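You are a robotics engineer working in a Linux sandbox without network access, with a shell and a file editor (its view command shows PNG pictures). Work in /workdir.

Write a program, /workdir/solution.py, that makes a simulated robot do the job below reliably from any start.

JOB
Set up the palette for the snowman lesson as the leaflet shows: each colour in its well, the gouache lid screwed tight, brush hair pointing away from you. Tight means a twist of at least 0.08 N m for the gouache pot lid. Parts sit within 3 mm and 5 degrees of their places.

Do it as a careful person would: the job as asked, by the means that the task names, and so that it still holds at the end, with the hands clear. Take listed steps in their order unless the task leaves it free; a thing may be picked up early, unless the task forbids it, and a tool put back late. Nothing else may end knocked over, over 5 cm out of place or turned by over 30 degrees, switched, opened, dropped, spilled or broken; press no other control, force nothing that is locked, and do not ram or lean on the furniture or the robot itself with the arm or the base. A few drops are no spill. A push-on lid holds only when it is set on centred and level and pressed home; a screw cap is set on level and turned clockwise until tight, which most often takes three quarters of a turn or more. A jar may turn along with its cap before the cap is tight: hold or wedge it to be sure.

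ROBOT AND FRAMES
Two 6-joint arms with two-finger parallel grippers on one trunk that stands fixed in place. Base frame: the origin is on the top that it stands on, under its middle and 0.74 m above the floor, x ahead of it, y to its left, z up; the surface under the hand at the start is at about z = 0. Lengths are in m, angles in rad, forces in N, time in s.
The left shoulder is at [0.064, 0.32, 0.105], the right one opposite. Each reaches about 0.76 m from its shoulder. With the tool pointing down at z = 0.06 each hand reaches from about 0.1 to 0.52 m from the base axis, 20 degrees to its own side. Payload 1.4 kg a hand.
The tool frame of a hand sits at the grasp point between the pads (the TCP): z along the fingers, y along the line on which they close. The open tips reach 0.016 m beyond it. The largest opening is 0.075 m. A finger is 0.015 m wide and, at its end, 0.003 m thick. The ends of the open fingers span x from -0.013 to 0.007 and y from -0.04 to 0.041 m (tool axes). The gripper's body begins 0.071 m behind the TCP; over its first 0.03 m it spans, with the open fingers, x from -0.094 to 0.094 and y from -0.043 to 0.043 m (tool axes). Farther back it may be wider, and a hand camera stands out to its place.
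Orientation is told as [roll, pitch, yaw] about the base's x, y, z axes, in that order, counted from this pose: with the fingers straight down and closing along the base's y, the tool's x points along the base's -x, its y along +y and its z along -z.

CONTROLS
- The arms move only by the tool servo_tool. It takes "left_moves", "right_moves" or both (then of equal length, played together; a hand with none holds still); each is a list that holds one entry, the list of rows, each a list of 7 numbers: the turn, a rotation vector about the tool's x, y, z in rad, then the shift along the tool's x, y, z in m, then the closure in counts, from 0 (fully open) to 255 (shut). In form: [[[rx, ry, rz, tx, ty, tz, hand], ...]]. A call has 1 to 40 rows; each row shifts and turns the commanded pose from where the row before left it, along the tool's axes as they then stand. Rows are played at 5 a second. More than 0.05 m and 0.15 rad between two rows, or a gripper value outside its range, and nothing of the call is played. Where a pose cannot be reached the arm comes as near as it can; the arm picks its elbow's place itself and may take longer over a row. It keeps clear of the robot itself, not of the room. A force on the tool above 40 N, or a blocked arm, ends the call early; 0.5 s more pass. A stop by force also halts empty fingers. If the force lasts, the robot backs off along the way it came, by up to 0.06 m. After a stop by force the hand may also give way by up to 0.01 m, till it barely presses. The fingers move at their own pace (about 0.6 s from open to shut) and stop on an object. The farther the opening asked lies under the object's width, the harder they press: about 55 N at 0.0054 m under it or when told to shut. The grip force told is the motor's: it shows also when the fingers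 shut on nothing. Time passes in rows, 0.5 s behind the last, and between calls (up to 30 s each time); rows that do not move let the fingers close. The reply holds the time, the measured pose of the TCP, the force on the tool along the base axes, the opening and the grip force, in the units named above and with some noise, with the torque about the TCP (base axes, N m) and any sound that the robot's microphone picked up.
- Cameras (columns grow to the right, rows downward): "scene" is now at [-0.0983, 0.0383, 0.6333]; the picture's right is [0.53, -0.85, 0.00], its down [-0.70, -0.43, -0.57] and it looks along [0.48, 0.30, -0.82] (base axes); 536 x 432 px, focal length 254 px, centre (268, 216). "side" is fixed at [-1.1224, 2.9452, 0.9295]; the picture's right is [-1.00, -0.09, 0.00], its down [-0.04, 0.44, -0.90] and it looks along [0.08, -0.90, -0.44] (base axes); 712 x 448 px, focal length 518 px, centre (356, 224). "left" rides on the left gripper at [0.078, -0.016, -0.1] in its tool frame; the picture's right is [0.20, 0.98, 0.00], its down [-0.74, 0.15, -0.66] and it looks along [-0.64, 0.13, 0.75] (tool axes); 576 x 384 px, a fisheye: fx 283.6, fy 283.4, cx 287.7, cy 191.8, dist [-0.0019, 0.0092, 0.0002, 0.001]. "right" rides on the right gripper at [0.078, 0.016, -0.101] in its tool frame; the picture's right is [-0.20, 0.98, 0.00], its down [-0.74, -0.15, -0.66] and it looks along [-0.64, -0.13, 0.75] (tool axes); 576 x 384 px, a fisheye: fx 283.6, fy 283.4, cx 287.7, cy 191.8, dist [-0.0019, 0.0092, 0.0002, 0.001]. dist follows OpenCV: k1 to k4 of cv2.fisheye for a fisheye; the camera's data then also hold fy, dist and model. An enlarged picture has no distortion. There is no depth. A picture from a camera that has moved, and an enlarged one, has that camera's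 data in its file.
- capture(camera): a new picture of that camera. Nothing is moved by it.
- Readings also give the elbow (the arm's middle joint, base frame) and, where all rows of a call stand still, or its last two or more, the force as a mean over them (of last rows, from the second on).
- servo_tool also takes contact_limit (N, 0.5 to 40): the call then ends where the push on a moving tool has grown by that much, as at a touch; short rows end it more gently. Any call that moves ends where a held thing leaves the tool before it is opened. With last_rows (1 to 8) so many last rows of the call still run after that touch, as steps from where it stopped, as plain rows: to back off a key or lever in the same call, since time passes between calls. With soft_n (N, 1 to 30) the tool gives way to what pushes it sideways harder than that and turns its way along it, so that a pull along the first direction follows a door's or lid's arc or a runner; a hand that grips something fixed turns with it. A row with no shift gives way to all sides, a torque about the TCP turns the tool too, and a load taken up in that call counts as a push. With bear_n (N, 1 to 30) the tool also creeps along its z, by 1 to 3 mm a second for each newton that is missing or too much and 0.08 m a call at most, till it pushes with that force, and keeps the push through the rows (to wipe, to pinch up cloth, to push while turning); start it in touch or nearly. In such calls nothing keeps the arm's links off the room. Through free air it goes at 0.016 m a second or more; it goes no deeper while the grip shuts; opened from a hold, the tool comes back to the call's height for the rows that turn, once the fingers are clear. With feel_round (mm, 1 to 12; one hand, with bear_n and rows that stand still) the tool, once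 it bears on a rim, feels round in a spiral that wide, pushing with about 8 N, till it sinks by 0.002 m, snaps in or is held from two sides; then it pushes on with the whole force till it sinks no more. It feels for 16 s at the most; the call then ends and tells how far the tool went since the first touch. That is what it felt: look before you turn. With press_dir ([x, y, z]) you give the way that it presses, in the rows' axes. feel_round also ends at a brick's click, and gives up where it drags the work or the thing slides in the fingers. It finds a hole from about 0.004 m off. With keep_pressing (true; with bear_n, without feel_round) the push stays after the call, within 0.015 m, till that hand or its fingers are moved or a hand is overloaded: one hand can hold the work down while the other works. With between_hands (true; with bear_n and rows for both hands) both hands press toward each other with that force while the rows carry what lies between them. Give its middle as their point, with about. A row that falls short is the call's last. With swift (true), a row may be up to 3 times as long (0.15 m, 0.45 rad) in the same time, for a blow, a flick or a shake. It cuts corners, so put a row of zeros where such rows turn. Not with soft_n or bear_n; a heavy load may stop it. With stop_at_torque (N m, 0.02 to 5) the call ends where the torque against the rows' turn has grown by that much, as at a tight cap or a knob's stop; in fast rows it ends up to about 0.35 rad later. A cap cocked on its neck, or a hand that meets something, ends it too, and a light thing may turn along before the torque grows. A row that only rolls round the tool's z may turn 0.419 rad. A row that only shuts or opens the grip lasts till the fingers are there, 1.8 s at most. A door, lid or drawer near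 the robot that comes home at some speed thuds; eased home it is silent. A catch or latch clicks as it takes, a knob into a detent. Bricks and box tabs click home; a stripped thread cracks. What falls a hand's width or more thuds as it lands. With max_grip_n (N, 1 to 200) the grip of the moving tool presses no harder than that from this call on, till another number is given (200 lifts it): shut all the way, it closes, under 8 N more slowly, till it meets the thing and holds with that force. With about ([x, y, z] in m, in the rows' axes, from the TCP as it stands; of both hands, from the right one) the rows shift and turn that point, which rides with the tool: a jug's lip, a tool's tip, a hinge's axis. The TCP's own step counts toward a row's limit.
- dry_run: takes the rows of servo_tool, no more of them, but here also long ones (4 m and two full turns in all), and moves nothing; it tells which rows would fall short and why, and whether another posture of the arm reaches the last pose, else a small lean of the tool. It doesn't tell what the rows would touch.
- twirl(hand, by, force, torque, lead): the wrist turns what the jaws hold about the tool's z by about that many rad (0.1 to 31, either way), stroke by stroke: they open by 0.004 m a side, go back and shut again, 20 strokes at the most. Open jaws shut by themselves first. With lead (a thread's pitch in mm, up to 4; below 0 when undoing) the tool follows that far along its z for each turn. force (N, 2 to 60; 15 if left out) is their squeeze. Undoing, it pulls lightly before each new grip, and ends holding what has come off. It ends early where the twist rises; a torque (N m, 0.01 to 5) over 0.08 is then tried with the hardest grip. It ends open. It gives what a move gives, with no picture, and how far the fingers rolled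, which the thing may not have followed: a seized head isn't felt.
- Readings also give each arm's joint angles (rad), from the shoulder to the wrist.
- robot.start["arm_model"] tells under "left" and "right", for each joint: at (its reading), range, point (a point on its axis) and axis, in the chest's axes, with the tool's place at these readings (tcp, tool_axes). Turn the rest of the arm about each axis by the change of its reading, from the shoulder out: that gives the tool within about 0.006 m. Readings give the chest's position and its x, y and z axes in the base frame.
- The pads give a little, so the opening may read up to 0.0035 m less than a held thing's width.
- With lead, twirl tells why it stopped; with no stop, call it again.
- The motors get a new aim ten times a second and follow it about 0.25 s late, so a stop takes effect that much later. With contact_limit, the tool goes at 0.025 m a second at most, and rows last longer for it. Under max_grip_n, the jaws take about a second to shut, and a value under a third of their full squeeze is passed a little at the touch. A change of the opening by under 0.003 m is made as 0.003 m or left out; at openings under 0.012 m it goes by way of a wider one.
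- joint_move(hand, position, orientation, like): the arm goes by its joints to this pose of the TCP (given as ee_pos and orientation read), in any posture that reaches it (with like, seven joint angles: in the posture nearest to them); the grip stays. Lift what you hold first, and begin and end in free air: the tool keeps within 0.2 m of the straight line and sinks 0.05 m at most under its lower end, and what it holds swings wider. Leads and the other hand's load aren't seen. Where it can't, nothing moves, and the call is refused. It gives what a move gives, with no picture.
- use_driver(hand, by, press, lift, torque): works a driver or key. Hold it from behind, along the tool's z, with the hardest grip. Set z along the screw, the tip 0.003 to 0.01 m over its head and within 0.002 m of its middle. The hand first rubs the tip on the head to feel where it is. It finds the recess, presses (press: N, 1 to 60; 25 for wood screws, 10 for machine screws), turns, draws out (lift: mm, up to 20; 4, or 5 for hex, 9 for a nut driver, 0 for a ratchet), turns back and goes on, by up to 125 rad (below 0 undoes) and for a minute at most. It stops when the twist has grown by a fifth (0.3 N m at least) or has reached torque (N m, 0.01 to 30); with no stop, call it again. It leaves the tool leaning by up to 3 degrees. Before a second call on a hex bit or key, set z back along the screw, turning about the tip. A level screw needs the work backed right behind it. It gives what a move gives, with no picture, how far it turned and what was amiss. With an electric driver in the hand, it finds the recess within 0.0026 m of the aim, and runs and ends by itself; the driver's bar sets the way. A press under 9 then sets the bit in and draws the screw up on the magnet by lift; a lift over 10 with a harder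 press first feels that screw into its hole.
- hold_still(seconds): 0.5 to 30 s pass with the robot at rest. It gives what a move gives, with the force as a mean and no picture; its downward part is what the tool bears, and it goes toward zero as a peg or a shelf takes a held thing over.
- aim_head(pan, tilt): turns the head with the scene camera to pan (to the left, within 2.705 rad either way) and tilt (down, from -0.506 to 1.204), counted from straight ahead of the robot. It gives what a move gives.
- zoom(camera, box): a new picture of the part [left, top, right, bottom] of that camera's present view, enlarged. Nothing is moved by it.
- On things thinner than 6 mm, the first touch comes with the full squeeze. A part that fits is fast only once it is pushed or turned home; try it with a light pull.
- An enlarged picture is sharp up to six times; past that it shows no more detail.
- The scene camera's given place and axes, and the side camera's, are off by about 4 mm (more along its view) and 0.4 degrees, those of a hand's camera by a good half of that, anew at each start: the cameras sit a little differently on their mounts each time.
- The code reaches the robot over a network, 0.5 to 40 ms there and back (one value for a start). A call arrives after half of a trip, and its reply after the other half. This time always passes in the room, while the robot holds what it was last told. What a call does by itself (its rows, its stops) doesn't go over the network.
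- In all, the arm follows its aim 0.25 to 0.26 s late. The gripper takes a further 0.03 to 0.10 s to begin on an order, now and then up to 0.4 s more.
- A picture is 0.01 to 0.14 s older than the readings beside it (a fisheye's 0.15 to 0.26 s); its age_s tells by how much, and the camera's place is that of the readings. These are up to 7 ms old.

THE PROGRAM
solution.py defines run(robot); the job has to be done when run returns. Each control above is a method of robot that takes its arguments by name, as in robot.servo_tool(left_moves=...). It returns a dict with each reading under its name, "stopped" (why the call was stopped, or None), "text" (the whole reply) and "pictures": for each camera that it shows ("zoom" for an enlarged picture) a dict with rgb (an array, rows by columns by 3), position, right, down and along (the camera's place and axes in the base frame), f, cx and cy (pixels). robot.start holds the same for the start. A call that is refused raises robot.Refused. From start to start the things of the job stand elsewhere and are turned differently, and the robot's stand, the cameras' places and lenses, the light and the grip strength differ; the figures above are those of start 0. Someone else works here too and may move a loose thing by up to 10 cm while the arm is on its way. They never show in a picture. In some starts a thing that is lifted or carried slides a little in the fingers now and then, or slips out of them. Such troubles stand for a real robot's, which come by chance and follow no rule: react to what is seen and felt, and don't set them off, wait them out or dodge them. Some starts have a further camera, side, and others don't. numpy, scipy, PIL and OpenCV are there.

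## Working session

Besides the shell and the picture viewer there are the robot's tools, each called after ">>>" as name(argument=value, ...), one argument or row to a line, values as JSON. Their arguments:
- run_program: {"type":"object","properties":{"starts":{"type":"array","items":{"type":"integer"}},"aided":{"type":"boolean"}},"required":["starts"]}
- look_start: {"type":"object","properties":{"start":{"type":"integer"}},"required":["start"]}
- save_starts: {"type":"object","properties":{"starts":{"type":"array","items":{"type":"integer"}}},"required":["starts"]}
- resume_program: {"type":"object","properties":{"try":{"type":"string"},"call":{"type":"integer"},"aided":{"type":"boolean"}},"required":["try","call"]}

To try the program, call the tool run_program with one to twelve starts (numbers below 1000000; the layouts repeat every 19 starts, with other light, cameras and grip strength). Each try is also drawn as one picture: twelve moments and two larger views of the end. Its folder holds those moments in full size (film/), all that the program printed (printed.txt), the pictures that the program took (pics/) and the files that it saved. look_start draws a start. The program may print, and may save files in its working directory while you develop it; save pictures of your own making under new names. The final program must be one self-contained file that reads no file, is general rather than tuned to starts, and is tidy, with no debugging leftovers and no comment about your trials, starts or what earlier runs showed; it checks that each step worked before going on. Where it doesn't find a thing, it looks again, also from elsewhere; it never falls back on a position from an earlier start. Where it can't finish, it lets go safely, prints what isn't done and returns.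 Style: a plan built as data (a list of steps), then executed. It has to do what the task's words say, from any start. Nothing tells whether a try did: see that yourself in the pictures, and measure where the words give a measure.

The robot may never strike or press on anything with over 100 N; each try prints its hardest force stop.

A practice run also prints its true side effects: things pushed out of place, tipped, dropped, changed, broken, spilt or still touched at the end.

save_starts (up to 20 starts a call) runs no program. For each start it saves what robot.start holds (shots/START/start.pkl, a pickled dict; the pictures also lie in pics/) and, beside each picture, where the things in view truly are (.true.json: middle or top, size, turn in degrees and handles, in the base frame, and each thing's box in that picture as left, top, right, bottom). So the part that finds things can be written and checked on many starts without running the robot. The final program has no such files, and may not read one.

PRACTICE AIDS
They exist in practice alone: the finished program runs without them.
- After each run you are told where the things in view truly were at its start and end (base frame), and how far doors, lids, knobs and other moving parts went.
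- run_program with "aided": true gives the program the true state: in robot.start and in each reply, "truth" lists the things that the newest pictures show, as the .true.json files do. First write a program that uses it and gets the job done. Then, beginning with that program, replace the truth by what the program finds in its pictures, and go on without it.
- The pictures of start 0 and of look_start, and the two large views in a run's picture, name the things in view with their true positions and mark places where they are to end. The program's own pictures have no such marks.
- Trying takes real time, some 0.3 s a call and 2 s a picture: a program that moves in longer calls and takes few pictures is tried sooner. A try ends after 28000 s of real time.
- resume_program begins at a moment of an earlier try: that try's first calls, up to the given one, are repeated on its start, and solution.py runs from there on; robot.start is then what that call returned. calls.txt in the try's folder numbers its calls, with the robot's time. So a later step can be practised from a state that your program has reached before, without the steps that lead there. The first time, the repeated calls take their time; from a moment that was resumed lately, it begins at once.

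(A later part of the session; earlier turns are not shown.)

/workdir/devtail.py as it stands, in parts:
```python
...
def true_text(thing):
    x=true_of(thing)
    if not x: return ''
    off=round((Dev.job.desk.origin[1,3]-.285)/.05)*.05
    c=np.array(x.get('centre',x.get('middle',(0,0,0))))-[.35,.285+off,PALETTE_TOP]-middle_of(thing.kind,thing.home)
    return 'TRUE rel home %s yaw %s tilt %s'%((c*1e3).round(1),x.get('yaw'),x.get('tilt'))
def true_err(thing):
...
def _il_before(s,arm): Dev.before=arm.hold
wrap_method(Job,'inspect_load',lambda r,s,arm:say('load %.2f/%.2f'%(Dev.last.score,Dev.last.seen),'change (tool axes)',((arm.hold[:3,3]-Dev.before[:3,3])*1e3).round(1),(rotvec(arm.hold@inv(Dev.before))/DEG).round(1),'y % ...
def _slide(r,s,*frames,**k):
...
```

```bash
cd /workdir; awk '!s[substr($0,index($0,"]"))]++' runs/013_start3/trace.txt | cut -c1-190 | sed 's/TRUE rel home/T/; s/change (tool axes)//' | head -210
```

```text
[5 14s 19] head palette 0.98 (354.6 -110.8 23.0 | 0.0 0.0 0.2)
[15 14s 59] swept; missing [] tilted [('turquoise pan', 24), ('gouache pot', 14)]
[15 14s 59] CHECKPOINT survey
[15 14s 59] plan leaf green pan right cost 1.2 slant 19/20 open 50 home True skew 0 to (426.4 -25.6 14.0 | 0.0 0.0 90.2)
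[19 54s 87] fingers right True 0.81 (-2.2 0.5 3.0 | -0.2 -0.0 0.1)
[20 54s 88] palette 0.97 seen 0.85 (2.8 9.2 9.3 | 1.3 -4.5 2.0)
[20 54s 88] learn right [-1.   2.2 -1.2  3.4 -1.2  1.2 10.8  0.1  0.3] res (-0.0 0.0 -0.0 | 0.0 -0.1 0.0)
[22 57s 92] palette 0.95 seen 0.57 (-1.6 1.9 -1.5 | -0.1 0.0 0.2)
[22 57s 92] learn right [-1.2  1.3 -0.4  3.3 -1.3  1.1 13.8  2.4  0.3] res (-0.5 0.7 -0.3 | -0.1 0.0 0.1)
[24 61s 97] palette 0.91 seen 0.81 (0.5 -1.0 2.8 | -0.1 -0.2 -0.6)
[24 61s 97] learn right [-0.9  0.5  0.6  3.2 -1.4  1.2 18.3  3.2  0.1] res (0.5 -0.7 1.0 | -0.0 -0.1 -0.4)
[26 65s 102] examine leaf green pan moved [2.3 5.3 2. ] 2.7 deg tilt 1.5 z 14.5 score 0.96 ERR [0.4 4.2 5.5]
[29 70s 106]    miss [-0.7 -0.   0.7] [-0.   0.3  0. ] F [1.0, -0.9, 0.6]  
[31 73s 110] picked leaf green pan w 33.4 16.6
[33 76s 116] load 0.83/0.79  [-0.6 -0.5 -0.1] [ 0.1 -0.1 -0.1] y -0.5 w 33.4 T [-8. -2. 41.] yaw -90.0 tilt 1
[34 76s 118] palette 0.92 seen 0.43 (0.6 0.1 -0.6 | 0.2 -0.6 -0.2)
[34 76s 118] learn right [-0.8  0.6  0.5  3.3 -1.4  1.2 18.5  3.   0.1] res (0.4 0.1 -0.7 | 0.2 -0.5 -0.1)
[36 79s 122]    miss [-0.3  0.4 -1.3] [-0.1 -0.2 -0. ] F [0.6, 0.2, 0.0]  T [ 0.  1. 13.] yaw -90.0 tilt 0
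[37 79s 123] load 0.82/0.80  [0.2 0.2 0.3] [-0.   0.1 -0.1] y -0.3 w 33.4 T [ 0.  1. 13.] yaw -90.0 tilt 0
[38 80s 124]    miss [-0.4  0.2 -1.1] [-0.1  0.   0.2] F [0.5, 1.1, 0.3]  T [-1.  0. 11.] yaw -90.0 tilt 0
[39 82s 127]    miss [ 0.4 -0.4  0.6] [-0.1 -0.1  0.1] F [-0.9, 1.7, 0.8]  T [0. 0. 5.] yaw -90.0 tilt 0
[40 84s 129]    miss [-0.1  0.8  0.3] [-0.1  0.  -0. ] F [-0.4, -0.1, -1.7]  T [0. 1. 0.] yaw -90.0 tilt 0
[44 87s 134] palette 0.93 seen 0.19 (-0.4 0.7 -0.6 | 0.1 -0.6 0.1)
[44 87s 134] CONFIRMED leaf green pan 0.78 (0.6 0.8 0.2 | 0.3 -0.6 0.1) T [0. 0. 0.] yaw -90.0 tilt 0
[44 87s 134] CHECKPOINT leaf green pan
[44 87s 137] plan black pan left cost 0.8 slant 1/0 open 50 home False skew 0 to (144.5 -51.5 0.0 | 0.0 0.0 90.0)
[48 99s 153] fingers left True 0.81 (1.8 1.8 -0.3 | 0.2 0.1 -0.2)
[49 99s 155] palette 0.95 seen 0.77 (-5.2 2.4 -1.9 | 0.4 1.9 -0.3)
[49 99s 155] learn left [ 0.3 -0.2  0.6 -1.7  1.4  0.2 -2.7  1.4 -0.2] res (-0.0 0.0 -0.0 | 0.0 0.1 -0.0)
[51 102s 159] palette 0.94 seen 0.71 (-0.5 -0.2 0.3 | -0.1 0.0 -0.1)
[51 102s 159] learn left [ 0.4 -0.2  0.5 -1.6  1.4  0.3 -2.5  1.6 -0.2] res (-0.2 -0.1 0.1 | -0.0 0.0 -0.0)
[53 106s 164] palette 0.94 seen 0.74 (0.4 0.8 -0.0 | 0.2 0.1 0.1)
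[53 106s 164] learn left [ 0.3 -0.3  0.7 -1.8  1.4  0.2 -2.9  1.2 -0.2] res (0.3 0.5 -0.0 | 0.1 0.0 0.1)
[55 108s 169] examine black pan moved [-1.7  1.4 -1.4] 2.2 deg tilt 1.1 z 7.8 score 0.91 ERR [-1.3  1.4 -1.2]
[58 113s 173]    miss [ 0.7 -0.8  1.4] [ 0.   0.1 -0.1] F [0.2, -1.3, -0.1]  
[60 117s 178] picked black pan w 33.6 16.0
[62 121s 185] load 0.80/0.72  [-0.2  0.3 -0.9] [-0.6 -2.7 -0.2] y 0.1 w 33.4 T [-136.  161.   35.] yaw -90.0 tilt 2
[64 124s 190]    miss [ 0.1 -0.6 12.5] [ 0.2 -0.3  0.3] F [0.2, -0.2, 1.3] STOP T [-135.  162.  -14.] yaw -90.0 tilt 0
[67 128s 193] plan black pan right cost 0.0 slant 0/0 open 50 home True skew 0 to (283.0 -213.0 14.0 | 0.0 0.0 0.2)
[70 139s 204] examine black pan moved [1.5 3.8 3.5] 1.0 deg tilt 1.0 z 3.5 score 0.94 ERR [-1.4  3.2  3.5]
[73 144s 208]    miss [ 1.2 -0.7  0.8] [ 0.   0.1 -0.2] F [-0.6, 0.5, -0.1]  
[75 148s 211] picked black pan w 33.6 16.6
[77 151s 216] load 0.73/0.72  [-1.  -0.6  1.2] [ 1.3 -0.1  0.4] y -0.2 w 33.6 T [ 2.  0. 41.] yaw -180.0 tilt 1
[78 151s 217] palette 0.87 seen 0.63 (-2.5 -1.0 -0.9 | -0.2 0.2 0.1)
[78 151s 217] learn right [-0.7  0.7  0.3  3.5 -1.5  1.3 19.2  2.3 -0.3] res (-1.7 -0.9 -0.7 | -0.1 0.2 0.1)
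[80 154s 220]    miss [0.4 0.1 0.8] [-0.  -0.1  0.2] F [0.5, -0.5, 0.3]  T [ 1.  0. 16.] yaw -180.0 tilt 0
[81 154s 221] load 0.82/0.72  [ 0.1 -0.3 -0.4] [-0.   0.1 -0.1] y -0.5 w 33.6 T [ 1.  0. 16.] yaw -180.0 tilt 0
[82 156s 223]    miss [ 0.2  0.1 -0.5] [ 0.  -0.  -0.1] F [0.4, -1.2, 0.6]  T [ 1.  0. 11.] yaw 180.0 tilt 0
[83 158s 225]    miss [-0.2 -0.1 -0.3] [ 0.  -0.  -0.1] F [1.0, -0.4, 0.7]  T [0. 0. 3.] yaw 180.0 tilt 0
[84 159s 227]    miss [ 0.  -0.2  1. ] [-0.1  0.2 -0.1] F [0.0, -0.2, 7.3]  T [1. 0. 0.] yaw 180.0 tilt 0
[88 162s 231] palette 0.85 seen 0.28 (-2.0 0.3 -0.6 | -0.2 0.1 0.2)
[88 162s 231] CONFIRMED black pan 0.86 (0.1 -0.3 -0.4 | -0.0 1.1 -0.2) T [1. 0. 0.] yaw 180.0 tilt 0
[88 162s 231] CHECKPOINT black pan
[88 162s 231] plan mixing dish right cost 0.3 slant 1/0 open 72 home True skew 0 to (354.7 -146.8 14.0 | 0.0 0.0 -89.8)
[90 165s 235] examine mixing dish moved [-5.9 -0.1  3.3] 1.0 deg tilt 0.2 z 7.4 score 0.90 ERR [-3.  -3.3 -2.1]
[93 169s 238]    miss [-0.5  0.7  1.1] [-0.   0.  -0.1] F [0.1, 0.3, 0.7]  
[95 173s 243] picked mixing dish w 55.9 17.3
[97 176s 249] load 0.66/0.80  [-1.3 -0.5 -0.4] [ 0.7 -1.2  0.2] y -0.3 w 55.9 T [ 0.  -2.  41.5] yaw -90.0 tilt 0
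[98 176s 251] palette 0.96 seen 0.40 (-1.4 0.5 -0.9 | -0.1 -0.1 0.2)
[98 176s 251] learn right [-0.7  0.8  0.2  3.5 -1.5  1.4 19.2  1.7 -0.5] res (-1.0 0.3 -0.7 | -0.1 -0.1 0.2)
[100 179s 253]    miss [-0.4 -0.5  1.5] [-0.3  0.2 -0.1] F [-0.2, -0.4, -0.8]  T [ 0.   0.  39.5] yaw -90.0 tilt 1
[101 179s 255] load 0.60/0.80  [-0.1  0.1 -0.3] [-0.1  0.1 -0. ] y -0.2 w 55.9 T [ 0.   0.  39.5] yaw -90.0 tilt 1
[102 181s 257]    miss [-0.7  0.1  0.9] [-0.3  0.1  0.1] F [-0.2, 0.0, -1.2]  T [ 0.   0.  36.5] yaw -90.0 tilt 1
[103 183s 259]    miss [-0.2  0.3  0.2] [-0.1  0.1  0. ] F [0.7, -0.9, -0.8]  T [ 0.   0.  27.5] yaw -90.0 tilt 1
[104 186s 263]    miss [-0.3 -0.8  0.6] [-0.2  0.2 -0. ] F [1.4, -0.5, 4.6]  T [1.  0.  0.5] yaw -90.0 tilt 0
[108 190s 268] palette 0.96 seen 0.47 (-0.5 -0.4 -0.4 | -0.1 -0.1 0.0)
[108 190s 268] CONFIRMED mixing dish 0.93 (0.4 0.6 -0.9 | 0.7 -0.2 0.1) T [1.  0.  0.5] yaw -90.0 tilt 0
[108 190s 268] CHECKPOINT mixing dish
[108 190s 269] plan gouache pot left cost 1.4 slant 20/10 open 52 home False skew 0 to (144.5 -51.5 0.0 | 0.0 0.0 30.0)
[110 200s 277] TROUBLE in travel : the left arm was stopped on its way: out of reach
[118 218s 302] TROUBLE in place : the gouache pot is not in its place
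[118 218s 302] FAILED the gouache pot is not in its place
[118 218s 302] CHECKPOINT gouache pot
[118 218s 304] plan dipper right cost 0.0 slant 0/0 open 66 home True skew 0 to (405.1 -267.7 14.0 | 0.0 0.0 0.2)
[121 231s 315] examine dipper moved [-1.8 -2.7 -2.3] 0.3 deg tilt 0.4 z 6.7 score 0.74 ERR [-1.6 -3.5 -2.3]
[124 236s 318]    miss [-0.4 -0.5  1. ] [-0.  -0.   0.2] F [0.1, -0.3, 0.6]  
[126 240s 323]    STOPPED stopped in row 5 (right hand): the held thing left the tool; the commanded pose is now the measured one
[126 240s 323] TROUBLE in pick : the dipper has slipped out of the fingers
[130 251s 333] head palette 0.99 (354.6 -110.8 23.0 | 0.0 0.0 0.2)
[140 251s 340] swept; missing [] tilted [('turquoise pan', 24), ('gouache pot', 13)]
[140 251s 342] plan dipper right cost 0.0 slant 0/0 open 66 home True skew 0 to (405.1 -267.7 14.0 | 0.0 0.0 30.2)
[143 264s 352] examine dipper moved [-2.5 -4.6 -3.2] 1.1 deg tilt 1.2 z 6.2 score 0.72 ERR [-2.3 -5.5 -2.9]
[146 268s 356]    miss [-2.5  0.7  0.4] [-0.   0.   0.1] F [0.5, 0.6, -0.4]  
[148 272s 360] picked dipper w 49.3 16.4
[150 274s 364] load 0.73/0.74  [ 2.1  0.5 -0.8] [-0.6  0.8  0. ] y 0.1 w 49.3 T [ 1.  4. 43.] yaw 54.0 tilt 1
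[151 274s 365] palette 0.87 seen 0.22 (-0.7 -3.3 -2.6 | -0.3 0.1 -0.0)
[151 274s 365] learn right [-0.5  0.4  0.6  3.6 -1.6  1.6 21.6  1.8 -0.4] res (-0.4 -1.6 -2.0 | -0.3 0.1 0.0)
[153 277s 368]    miss [-0.1  0.4  0.2] [-0.1  0.1 -0.1] F [-1.9, -0.4, -0.4]  T [ 1. -1. 15.] yaw 54.0 tilt 0
[154 277s 370] load 0.59/0.74  [-0.6  0.1  0.4] [-0.1 -0.5  0. ] y 0.1 w 49.3 T [ 1. -1. 15.] yaw 54.0 tilt 0
[155 278s 371]    miss [-0.3 -1.3 -1.3] [-0.2 -0.  -0.3] F [0.5, 0.6, -0.1]  T [-1. -1. 10.] yaw 54.0 tilt 0
[156 280s 373]    miss [0.  0.1 0.4] [-0.2 -0.1 -0.2] F [-0.1, 0.2, -1.1]  T [ 0. -1.  4.] yaw 54.0 tilt 0
[157 282s 375]    miss [ 0.8 -0.6  1.5] [ 0.1 -0.3  0.3] F [0.6, -0.4, 4.1]  T [ 0.  0. -0.] yaw 55.0 tilt 0
[161 285s 380] palette 0.91 seen 0.15 (-1.7 -0.4 -1.4 | -0.1 -0.1 0.3)
[161 285s 380] CONFIRMED dipper 0.69 (0.6 -0.1 0.5 | 0.0 0.1 0.0) T [ 0.  0. -0.] yaw 55.0 tilt 0
[161 285s 380] CHECKPOINT dipper
[163 294s 387] TOUR (0.072, 0.085, 0.005)
[179 316s 415] TOUR (-0.06, -0.13, 0.01)
[188 326s 430] TOUR (0.05, -0.157, 0.02)
[196 333s 443] plan wash brush right cost 0.8 slant 3/0 open 21 home True skew 0 to (354.1 60.2 38.5 | 0.0 0.0 0.2)
[198 336s 447] examine wash brush moved [-6.7  7.7  5.1] 3.1 deg tilt 0.6 z 15.8 score 0.84 ERR [ 6.3 -3.8 -8.7]
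[201 341s 451]    miss [-0.8 -0.4  0.2] [-0.  -0.1  0. ] F [0.1, -0.8, 0.4]  
[203 345s 457] picked wash brush w 13.7 16.8
[205 349s 465] load 0.80/0.33  [-0.3 -1.5 -1.5] [-2.   2.7  0.2] y -1.7 w 13.7 T [-8. -2. 39.] yaw 0.0 tilt 2
[206 349s 467] palette 0.96 seen 0.57 (-1.5 1.0 -0.3 | 0.5 0.1 -0.4)
[206 349s 467] learn right [-0.5  0.5  0.4  3.6 -1.5  1.6 21.2  1.7 -0.5] res (-1.4 0.8 -0.6 | 0.4 0.1 -0.4)
[208 352s 470]    miss [-0.8 -0.1 -0.4] [-0.1  0.3  0. ] F [1.0, 1.7, 0.5]  T [-8.  0. 18.] yaw 0.0 tilt 3
[209 352s 472] load 0.76/0.42  [19.1 -0.1 -0.8] [0.1 0.  0.2] y -1.6 w 13.7 T [-8.  0. 18.] yaw 0.0 tilt 3
[210 354s 475]    miss [ 0.4  1.7 -1.3] [ 0.4 -0.3 -0.2] F [0.8, 1.7, 0.2]  T [11.  4. 19.] yaw 0.0 tilt 3
[211 354s 476] load 0.84/0.41  [-1.1  0.1 -0.2] [-0.3 -0.2 -0.2] y -1.7 w 13.7 T [11.  4. 19.] yaw 0.0 tilt 3
[212 355s 478]    miss [-0.1  1.4 -0. ] [ 0.3 -0.2  0. ] F [-1.3, -1.4, -0.4]  T [10.  3. 17.] yaw 0.0 tilt 3
[213 357s 481]    miss [ 0.3  0.5 -0.3] [-0.1  0.2  0. ] F [-1.6, -1.1, 0.5]  T [10.  2.  9.] yaw 0.0 tilt 3
[214 359s 483]    miss [-0.6 -0.1  0.8] [-0.3  0.3  0.1] F [0.3, -0.3, -0.2]  T [10.  1.  5.] yaw 0.0 tilt 3
[218 362s 487] palette 0.98 seen 0.59 (-1.3 1.7 0.6 | 0.3 0.1 0.2)
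[218 362s 488] TROUBLE in confirm : the wash brush does not sit in its place
[218 362s 488] plan wash brush left cost 0.8 slant 4/0 open 21 home True skew 0 to (354.1 60.2 38.5 | 0.0 0.0 0.2)
[221 372s 498] examine wash brush moved [-15.3   4.6   4.1] 4.8 deg tilt 7.6 z 29.9 score 0.85 ERR [ 0.5  1.  -8.7]
[223 374s 501] examine wash brush moved [ 1.6 -1.4 -0.1] 4.8 deg tilt 5.1 z 29.7 score 0.88 ERR [ 2.2 -0.4 -8.8]
[226 378s 505]    miss [-1.5 -0.6  1.6] [ 0.2 -0.1  0.2] F [-0.7, -0.4, 1.1]  
[228 382s 511] picked wash brush w 13.7 16.1
[230 383s 514] load 0.97/0.33  [ 0.6  0.3 -3.4] [2.9 2.7 0.1] y 0.8 w 13.7 T [-1.  0. 39.] yaw 0.0 tilt 5
[231 383s 516] palette 0.98 seen 0.43 (-2.0 -0.7 -2.6 | 0.2 0.0 -0.2)
[231 383s 516] learn left [ 0.4 -0.   0.3 -1.6  1.4  0.4 -2.7  2.6 -0.1] res (-1.1 -0.5 -2.1 | 0.1 0.0 -0.2)
[233 386s 519]    miss [ 0.6 -1.1  1.9] [-0.2 -0.1  0.2] F [0.2, 0.2, -0.1]  T [ 0. -1. 18.] yaw 1.0 tilt 4
[234 386s 521] load 0.97/0.33  [-0.2  0.2 -0.3] [-0.5  0.2 -0.1] y 0.8 w 13.7 T [ 0. -1. 18.] yaw 1.0 tilt 4
[235 387s 522]    miss [ 1.5 -0.4 -0.5] [0.2 0.1 0.1] F [-0.4, 1.2, 0.5]  T [ 0. -1. 12.] yaw 1.0 tilt 4
[236 389s 526]    miss [-0.1  0.1 -1.2] [-0.  -0.1  0.1] F [1.9, -1.3, 0.5]  T [-2. -1.  3.] yaw 0.0 tilt 4
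[237 390s 528]    miss [ 0.3  0.7 -0.1] [-0.  -0.2  0.1] F [0.6, -0.5, 1.4]  T [-2. -1.  1.] yaw 0.0 tilt 2
[241 394s 534] palette 0.98 seen 0.47 (-2.0 -1.3 -1.8 | 0.1 -0.0 -0.3)
[241 394s 534] CONFIRMED wash brush 0.85 (0.6 -0.2 -1.2 | 0.3 -0.1 0.1) T [-2. -1. -0.] yaw 0.0 tilt 0
[241 394s 534] CHECKPOINT wash brush
[241 394s 534] plan round brush right cost 1.6 slant 7/10 open 19 home True skew 0 to (354.2 19.2 37.0 | 0.0 0.0 0.2)
[244 401s 543] examine round brush moved [ 0.1  5.5 -4.8] 1.5 deg tilt 3.5 z 5.4 score 0.85 
[244 401s 543] plan round brush None
[244 401s 543] TROUBLE in advance : no hand gets at the round brush
[245 403s 545] TROUBLE in place : the round brush is not in its place
[245 403s 545] FAILED the round brush is not in its place
[245 403s 545] CHECKPOINT round brush
[245 403s 546] plan lid right cost 0.0 slant 1/0 open 50 home True skew 0 to (300.1 -268.0 48.0 | 0.0 0.0 120.2)
[247 408s 554] examine lid moved [ 0.6 -1.9 -0.9] 0.5 deg tilt 0.9 z 11.8 score 0.93 
[250 413s 559]    miss [ 0.7  0.9 -0.5] [ 0.1  0.1 -0.2] F [0.2, -0.1, 0.3]  
[252 416s 566] picked lid w 34.2 16.7
[252 416s 566] TROUBLE in travel : the right arm has no free way
[254 418s 570] load 0.91/0.69  [-0.3 -0.1 -0.2] [ 0.1 -0.9  0. ] y -0.1 w 34.2 
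[254 418s 570] plan lid right cost 0.0 slant 1/1 open 34 home True skew 0 to (300.1 -268.0 48.0 | 0.0 0.0 120.2)
[255 418s 572] load 0.92/0.69  [ 0.   0.  -0.1] [0.1 0.1 0. ] y -0.0 w 34.2 
[256 418s 574] load 0.92/0.69  [-0. -0.  0.] [0.1 0.1 0. ] y -0.0 w 34.2 
[257 418s 575] load 0.92/0.69  [ 0.   0.  -0.1] [-0.2 -0.  -0. ] y -0.0 w 34.2 
[258 418s 577] load 0.92/0.69  [-0. -0.  0.] [ 0.1 -0.1  0. ] y -0.0 w 34.2 
[259 418s 578] load 0.91/0.69  [ 0. -0. -0.] [0.2 0.1 0. ] y -0.0 w 34.2 
[260 418s 580] load 0.91/0.69  [ 0.  0. -0.] [-0.2 -0.  -0. ] y -0.0 w 34.2 
[261 418s 582] load 0.92/0.69  [-0. -0.  0.] [0.2 0.  0. ] y 0.0 w 34.2 
[261 418s 582] TROUBLE in place : the lid is not in its place
[261 418s 582] FAILED the lid is not in its place
[261 418s 582] CHECKPOINT lid
```

View /workdir/runs/013_start3/film.png

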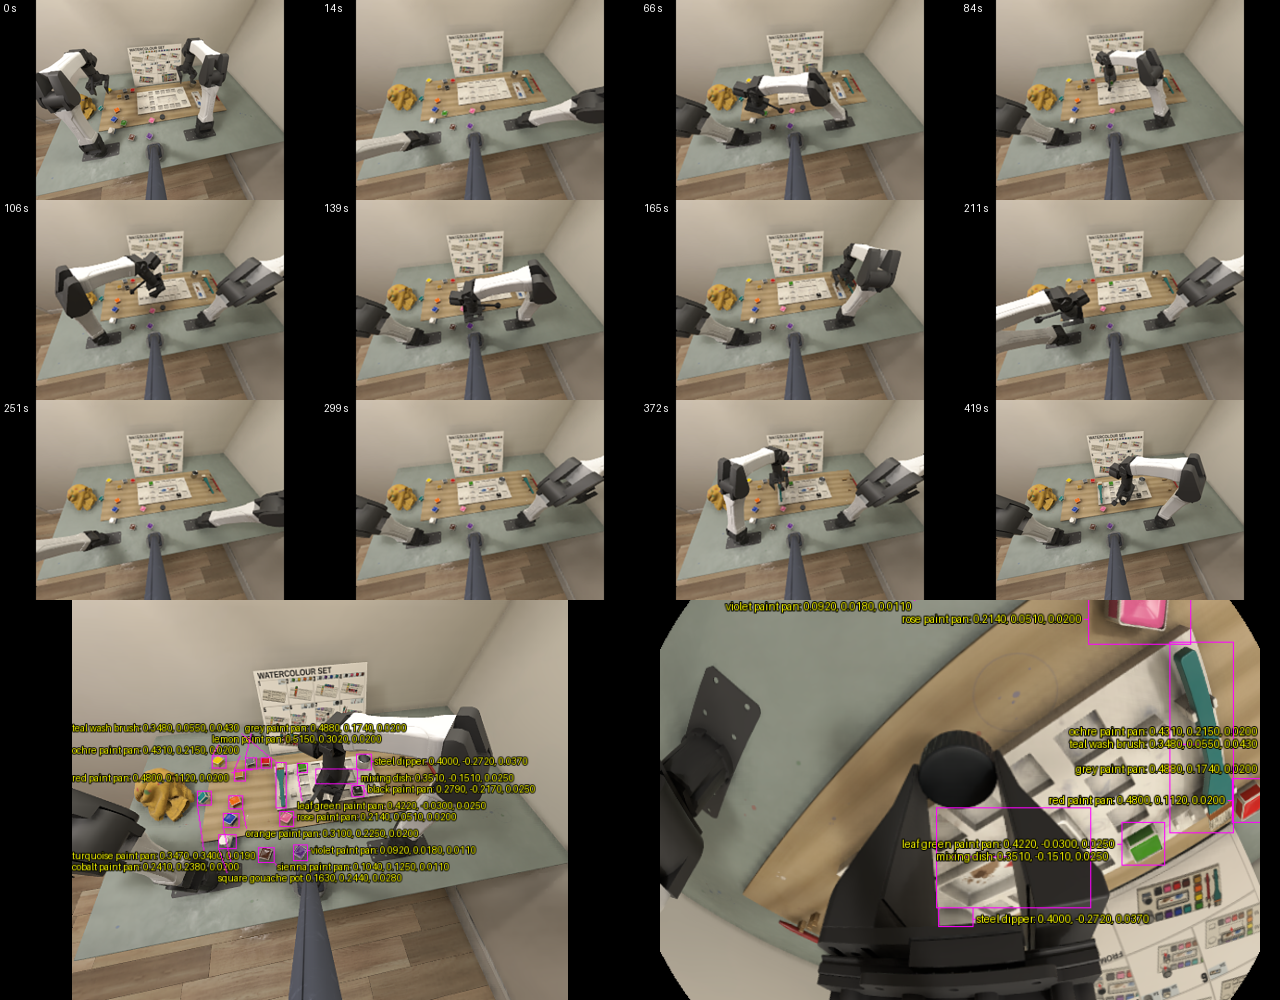

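```bash
cd /workdir && cat > tr.sh <<'E'
#!/bin/bash
# tr.sh run [pattern]
for d in runs/$1*; do echo "== $d"; awk '{k=substr($0,index($0,"]"))} k!=p1&&k!=p2&&k!=p3{print} {p3=p2;p2=p1;p1=k}' $d/trace.txt | grep -E "${2:-.}" | sed -E 's/TRUE rel home/T/; s/change \(tool axes\)//; s/^\[([0-9]+) [0-9]+s [0-9]+\]/\1/; s/ +/ /g; s/-0\.0 /0 /g; s/\[ /[/g; s/ \]/]/g' | cut -c1-${3:-170}; done
E
chmod +x tr.sh; ./tr.sh 013_start4 'TROUBLE|examine|plan|learn|fingers|swept|lid|CONF|twirl|Error|File'; ./tr.sh 013_start12 'TROUBLE|examine|plan|learn|fingers|swept|lid|CONF|twirl|Error|File' | awk '!s[substr($0,index($0," "))]++'
```

```text
== runs/013_start4
15 swept; missing ['lemon pan', 'cobalt pan', 'violet pan'] tilted [('sienna pan', 172), ('gouache pot', 26)]
27 swept; missing ['lemon pan', 'cobalt pan'] tilted [('orange pan', 178), ('grey pan', 27), ('sienna pan', 174), ('black pan', 177), ('gouache pot', 26)]
40 swept; missing ['lemon pan', 'cobalt pan'] tilted [('leaf green pan', 173), ('sienna pan', 172), ('gouache pot', 26)]
40 swept; missing ['lemon pan', 'cobalt pan'] tilted [('grey pan', 82), ('sienna pan', 172), ('black pan', 171), ('gouache pot', 26)]
40 plan leaf green pan left cost 0.0 slant 2/0 open 50 home True skew 0 to (430.0 370.2 14.0 | 0.0 0.0 90.0)
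44 fingers left True 0.82 (1.4 -0.5 -2.3 | 0.2 0.0 -0.2)
45 learn left [0.1 1.8 -1.2 1.1 0.4 -1.5 5.7 -0.5 0.2] res (0 0 0 | 0 -0.1 0.0)
47 learn left [0.2 1.1 -0.7 1.5 0.3 -1.5 9.7 -0.9 0.2] res (0.0 0.8 -0.5 | 0.1 -0.1 0.1)
49 learn left [0. 0.8 -0.4 1.5 0.4 -1.5 11.1 -1.8 0.1] res (0.1 -0.6 0.5 | -0.2 0.0 -0.3)
51 examine leaf green pan moved [-5. 4. 2.9] 1.4 deg tilt 1.0 z 11.8 score 0.96 ERR [-4.5 4.6 2.8]
59 learn left [-0. 0.2 0.1 1.6 0.4 -1.6 14. -1.9 0.1] res (0.6 0.8 -0.8 | 0.3 -0.1 0.1)
69 CONFIRMED leaf green pan 0.81 (0.2 0.0 0.8 | 1.2 0.0 0.9) T [0. 0. 0.] yaw -89.0 tilt 0
69 plan black pan None
69 TROUBLE in advance : no hand gets at the black pan
70 TROUBLE in place : the black pan is not in its place
70 plan grey pan None
70 TROUBLE in advance : no hand gets at the grey pan
70 TROUBLE in place : the mixing dish is not in its place
70 plan gouache pot left cost 1.8 slant 5/0 open 59 home True skew 24 to (302.9 128.3 14.0 | 0.0 0.0 -0.0)
72 examine gouache pot moved [-17.8 1.7 -1.] 25.1 deg tilt 23.3 z 15.3 score 0.52 ERR [290.6 -575.4 13.4]
72 plan gouache pot left cost 1.1 slant 23/0 open 52 home True skew 0 to (302.9 128.3 14.0 | 0.0 0.0 180.0)
74 TROUBLE in examine : the gouache pot is not where it was seen
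86 swept; missing ['lemon pan', 'cobalt pan'] tilted [('grey pan', 82), ('sienna pan', 172), ('black pan', 171), ('gouache pot', 46)]
86 plan gouache pot right cost 2.4 slant 9/40 open 61 home False skew 12 to (147.8 -14.6 0.0 | 0.0 0.0 120.0)
90 fingers right True 0.80 (-3.7 0.1 0.7 | -0.1 0 0.1)
91 learn right [0.6 0.4 -0.3 -1.5 1.2 -1.8 -1.2 1.8 -0.] res (0 -0.1 0.0 | 0.0 0.0 0.0)
93 learn right [0.6 0.3 -0.2 -1.6 1.3 -1.8 -1.5 2. -0.1] res (-0.1 -0.3 -0.4 | -0.1 0.1 0.0)
95 learn right [0.4 0. 0.2 -1.7 1.2 -2. -2.1 3.5 -0.] res (-0.2 0.7 0.9 | 0.1 -0.1 0.0)
97 TROUBLE in examine : the gouache pot is not where it was seen
110 swept; missing ['lemon pan', 'cobalt pan', 'gouache pot'] tilted [('grey pan', 82), ('sienna pan', 172), ('black pan', 171)]
122 swept; missing ['lemon pan', 'cobalt pan'] tilted [('grey pan', 82), ('sienna pan', 172), ('black pan', 171)]
122 plan gouache pot left cost 0.0 slant 1/0 open 52 home True skew 0 to (302.9 128.3 14.0 | 0.0 0.0 -0.0)
124 examine gouache pot moved [-5.5 0.6 7.6] 1.5 deg tilt 2.0 z 5.7 score 0.72 ERR [-5.1 3.2 5.7]
132 learn left [-0. 0.1 0.2 1.7 0.5 -1.7 14.8 -2.2 0.1] res (-0.6 -1.2 -0.5 | -0.6 0.1 0.1)
142 CONFIRMED gouache pot 0.63 (-0.2 0.1 0.1 | -0.4 -0.3 -0.3) T [-1. 1. -0.] yaw -180.0 tilt 0
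142 plan dipper left cost 0.2 slant 0/0 open 66 home True skew 0 to (407.9 128.2 14.0 | 0.0 0.0 30.0)
144 examine dipper moved [0.8 -1. 2.4] 1.0 deg tilt 0.6 z 11.5 score 0.77 ERR [0.9 -0.9 2.5]
152 learn left [0.1 0.4 -0. 1.6 0.5 -1.6 13.5 -1.7 0.2] res (0.3 0.7 0.3 | -0.2 0 0.1)
162 CONFIRMED dipper 0.77 (-0.7 0.7 0.9 | -0.1 -0.3 0.0) T [-1. 0. -0.] yaw -150.0 tilt 0
183 plan wash brush None
183 TROUBLE in advance : no hand gets at the wash brush
183 TROUBLE in place : the wash brush is not in its place
183 plan round brush None
183 TROUBLE in advance : no hand gets at the round brush
183 TROUBLE in place : the round brush is not in its place
183 plan lid left cost 0.3 slant 1/0 open 50 home True skew 0 to (302.9 128.3 48.0 | 0.0 0.0 -0.0)
185 examine lid moved [-2.3 3.9 4.] 0.8 deg tilt 0.5 z 12.7 score 0.87 
190 picked lid w 34.1 17.0
193 learn left [0.1 0.3 0.1 1.6 0.5 -1.6 13.9 -1.9 0.1] res (-1.1 -0.5 0.3 | -0.1 0.2 0.1)
197 CHECKPOINT lid over pot
198 lid at (0 1.2 5.4 | 0.4 -0.2 -0.1)
199 CHECKPOINT lid on pot
fingers rolled: 6.301
strokes: 3 {'stopped': None, 'clock': 367.3, 'chest position': [-0.0, 0.0, 0.105], 'chest axes': [[1.0, 0.0, 0.0], [0.0, 1.0, 0.0], [0.0, 0.0, 1.0]], 'head pan, tilt': [0
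200 lid at (3.1 -2.2 4.7 | -1.4 0.6 -0.2)
fingers rolled: 3.159
stopped: the twist at the wrist rose to the torque asked for {'stopped': 'the twist at the wrist rose to the torque asked for', 'clock': 394.8, 'chest position': [-0.0, 0
201 lid at (0.8 -3.4 5.7 | -1.1 -0.4 46.9)
205 CHECKPOINT lid
== runs/013_start12
15 swept; missing ['ochre pan'] tilted [('lemon pan', 24), ('turquoise pan', 173)]
27 swept; missing ['ochre pan'] tilted [('lemon pan', 24), ('black pan', 89)]
40 swept; missing [] tilted [('lemon pan', 25), ('turquoise pan', 173)]
40 plan leaf green pan right cost 1.3 slant 20/20 open 50 home True skew 0 to (425.9 -126.9 14.0 | 0.0 0.0 0.2)
44 fingers right True 0.76 (-4.9 3.2 3.2 | -0.3 0.0 0.1)
45 learn right [1.8 -2.4 1.3 -5.6 2.1 -2. -11.6 5.9 -0.4] res (-0.4 -0.2 -0.2 | 0 0.4 -0.0)
47 learn right [1.3 -1.4 0.7 -6.4 2. -2.3 -18.1 5. -0.3] res (-0.2 0.6 0.6 | 0 0.1 0.2)
49 learn right [1.1 -1.3 0.5 -6.3 1.9 -2.6 -18.6 5.7 -0.3] res (0.4 -0.1 0.0 | 0.0 -0.2 -0.1)
51 examine leaf green pan moved [-2.6 4. 10.9] 1.9 deg tilt 1.4 z 18.3 score 0.87 ERR [-1.9 4.5 9.3]
59 learn right [0.7 -0.5 -0.1 -6.4 1.9 -2.9 -22.5 6.3 -0.1] res (0.7 2.0 0.3 | 0.3 0.1 0.2)
73 CONFIRMED leaf green pan 0.76 (-0.1 -0.3 0.7 | 0.7 -0.5 0.5) T [0. 0. 0.] yaw -89.0 tilt 0
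73 plan black pan left cost 1.0 slant 1/0 open 50 home False skew 0 to (263.3 27.5 9.0 | 0 0 -120.0)
77 fingers left True 0.79 (2.0 0.4 3.6 | 0.2 0.1 -0.2)
86 TROUBLE in calibrate : the left hand's camera does not make out its fingers and the palette
89 fingers left True 0.80 (1.7 0.5 3.5 | 0.2 0.1 -0.3)
101 fingers left True 0.80 (1.7 0.5 3.4 | 0.2 0.2 -0.3)
113 fingers left True 0.80 (1.8 0.3 3.5 | 0.2 0.2 -0.4)
125 fingers left True 0.81 (2.0 -0.1 3.6 | 0.1 0.2 -0.4)
137 fingers left True 0.81 (1.8 0.5 3.7 | 0.2 0.2 -0.4)
149 fingers left True 0.81 (2.0 0.1 3.4 | 0.1 0.3 -0.4)
161 fingers left True 0.81 (1.9 0.3 3.4 | 0.1 0.2 -0.5)
173 fingers left True 0.80 (1.4 0.3 3.6 | 0.1 0.2 -0.5)
182 TROUBLE in place : the black pan is not in its place
182 plan mixing dish right cost 0.0 slant 0/0 open 72 home True skew 0 to (354.4 -248.2 14.0 | 0.0 0.0 -89.8)
185 examine mixing dish moved [-2.4 0.1 3.6] 1.2 deg tilt 0.8 z 8.8 score 0.86 ERR [-0.3 -2.5 -0.7]
193 learn right [0.6 -0.5 -0.1 -6.5 1.9 -2.9 -23. 6.2 -0.] res (-0.1 0.5 -0.4 | -0.3 0.2 0.1)
205 CONFIRMED mixing dish 0.87 (0.1 -0.9 -0.5 | -1.7 0.2 0.1) T [-1. 0. 0.5] yaw -90.0 tilt 0
205 plan gouache pot right cost 0.0 slant 1/0 open 52 home True skew 0 to (299.8 -369.4 14.0 | 0.0 0.0 0.2)
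207 examine gouache pot moved [-3.1 3.5 5.5] 1.8 deg tilt 1.1 z 12.8 score 0.65 ERR [-1.4 3.5 3.8]
215 learn right [0.6 -0.6 -0. -6.5 1.8 -2.9 -22.7 6.2 -0.1] res (-0.5 -0.8 -1.3 | -0.4 0.2 -0.0)
225 CONFIRMED gouache pot 0.62 (0.0 -0.2 -1.4 | -0.4 0.2 -0.4) T [0. -1. -0.] yaw -90.0 tilt 0
225 plan dipper right cost 0.8 slant 10/10 open 66 home True skew 0 to (404.8 -369.0 14.0 | 0.0 0.0 0.2)
227 examine dipper moved [3.3 -5. 0.7] 1.9 deg tilt 1.7 z 9.5 score 0.57 ERR [3.4 -5.6 0.5]
227 plan dipper right cost 0.9 slant 8/10 open 66 home True skew 0 to (404.8 -369.0 14.0 | 0.0 0.0 150.2)
229 examine dipper moved [-1.5 4.5 1.8] 2.6 deg tilt 0.9 z 11.3 score 0.71 ERR [1.9 -1. 2.3]
237 learn right [0.6 -0.6 0.1 -6.4 1.7 -2.9 -22. 6.1 -0.] res (0.9 -0.9 -1.5 | -0.6 -0.1 -0.2)
249 CONFIRMED dipper 0.72 (-0.1 -0.5 0.7 | -0.2 -0.3 -0.0) T [0. -1. -0.] yaw 60.0 tilt 0
267 plan wash brush None
267 TROUBLE in advance : no hand gets at the wash brush
267 TROUBLE in place : the wash brush is not in its place
267 plan round brush None
267 TROUBLE in advance : no hand gets at the round brush
267 TROUBLE in place : the round brush is not in its place
267 plan lid right cost 0.1 slant 1/0 open 50 home True skew 0 to (299.8 -369.4 48.0 | 0.0 0.0 150.2)
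269 examine lid moved [-0.4 -1.9 -0.8] 0.5 deg tilt 1.2 z 4.0 score 0.77 
274 picked lid w 34.1 16.2
277 learn right [0.6 -0.7 0.2 -6.4 1.7 -2.9 -21.4 6. -0.1] res (-0.3 -1.4 -1.1 | -0.4 0 -0.1)
281 CHECKPOINT lid over pot
282 lid at (0.8 -0.8 7.5 | -0.3 0.1 0.1)
283 CHECKPOINT lid on pot
fingers rolled: 3.491
stopped: the grip shut on nothing {'stopped': 'the grip shut on nothing', 'clock': 455.6, 'chest position': [0.0001, -0.0001, 0.1051], 'chest axes': [[1.0, 0.0, 0.0], [0.
284 lid at (-1.3 0.2 17.0 | -2.6 -3.1 160.3)
288 CHECKPOINT lid
```

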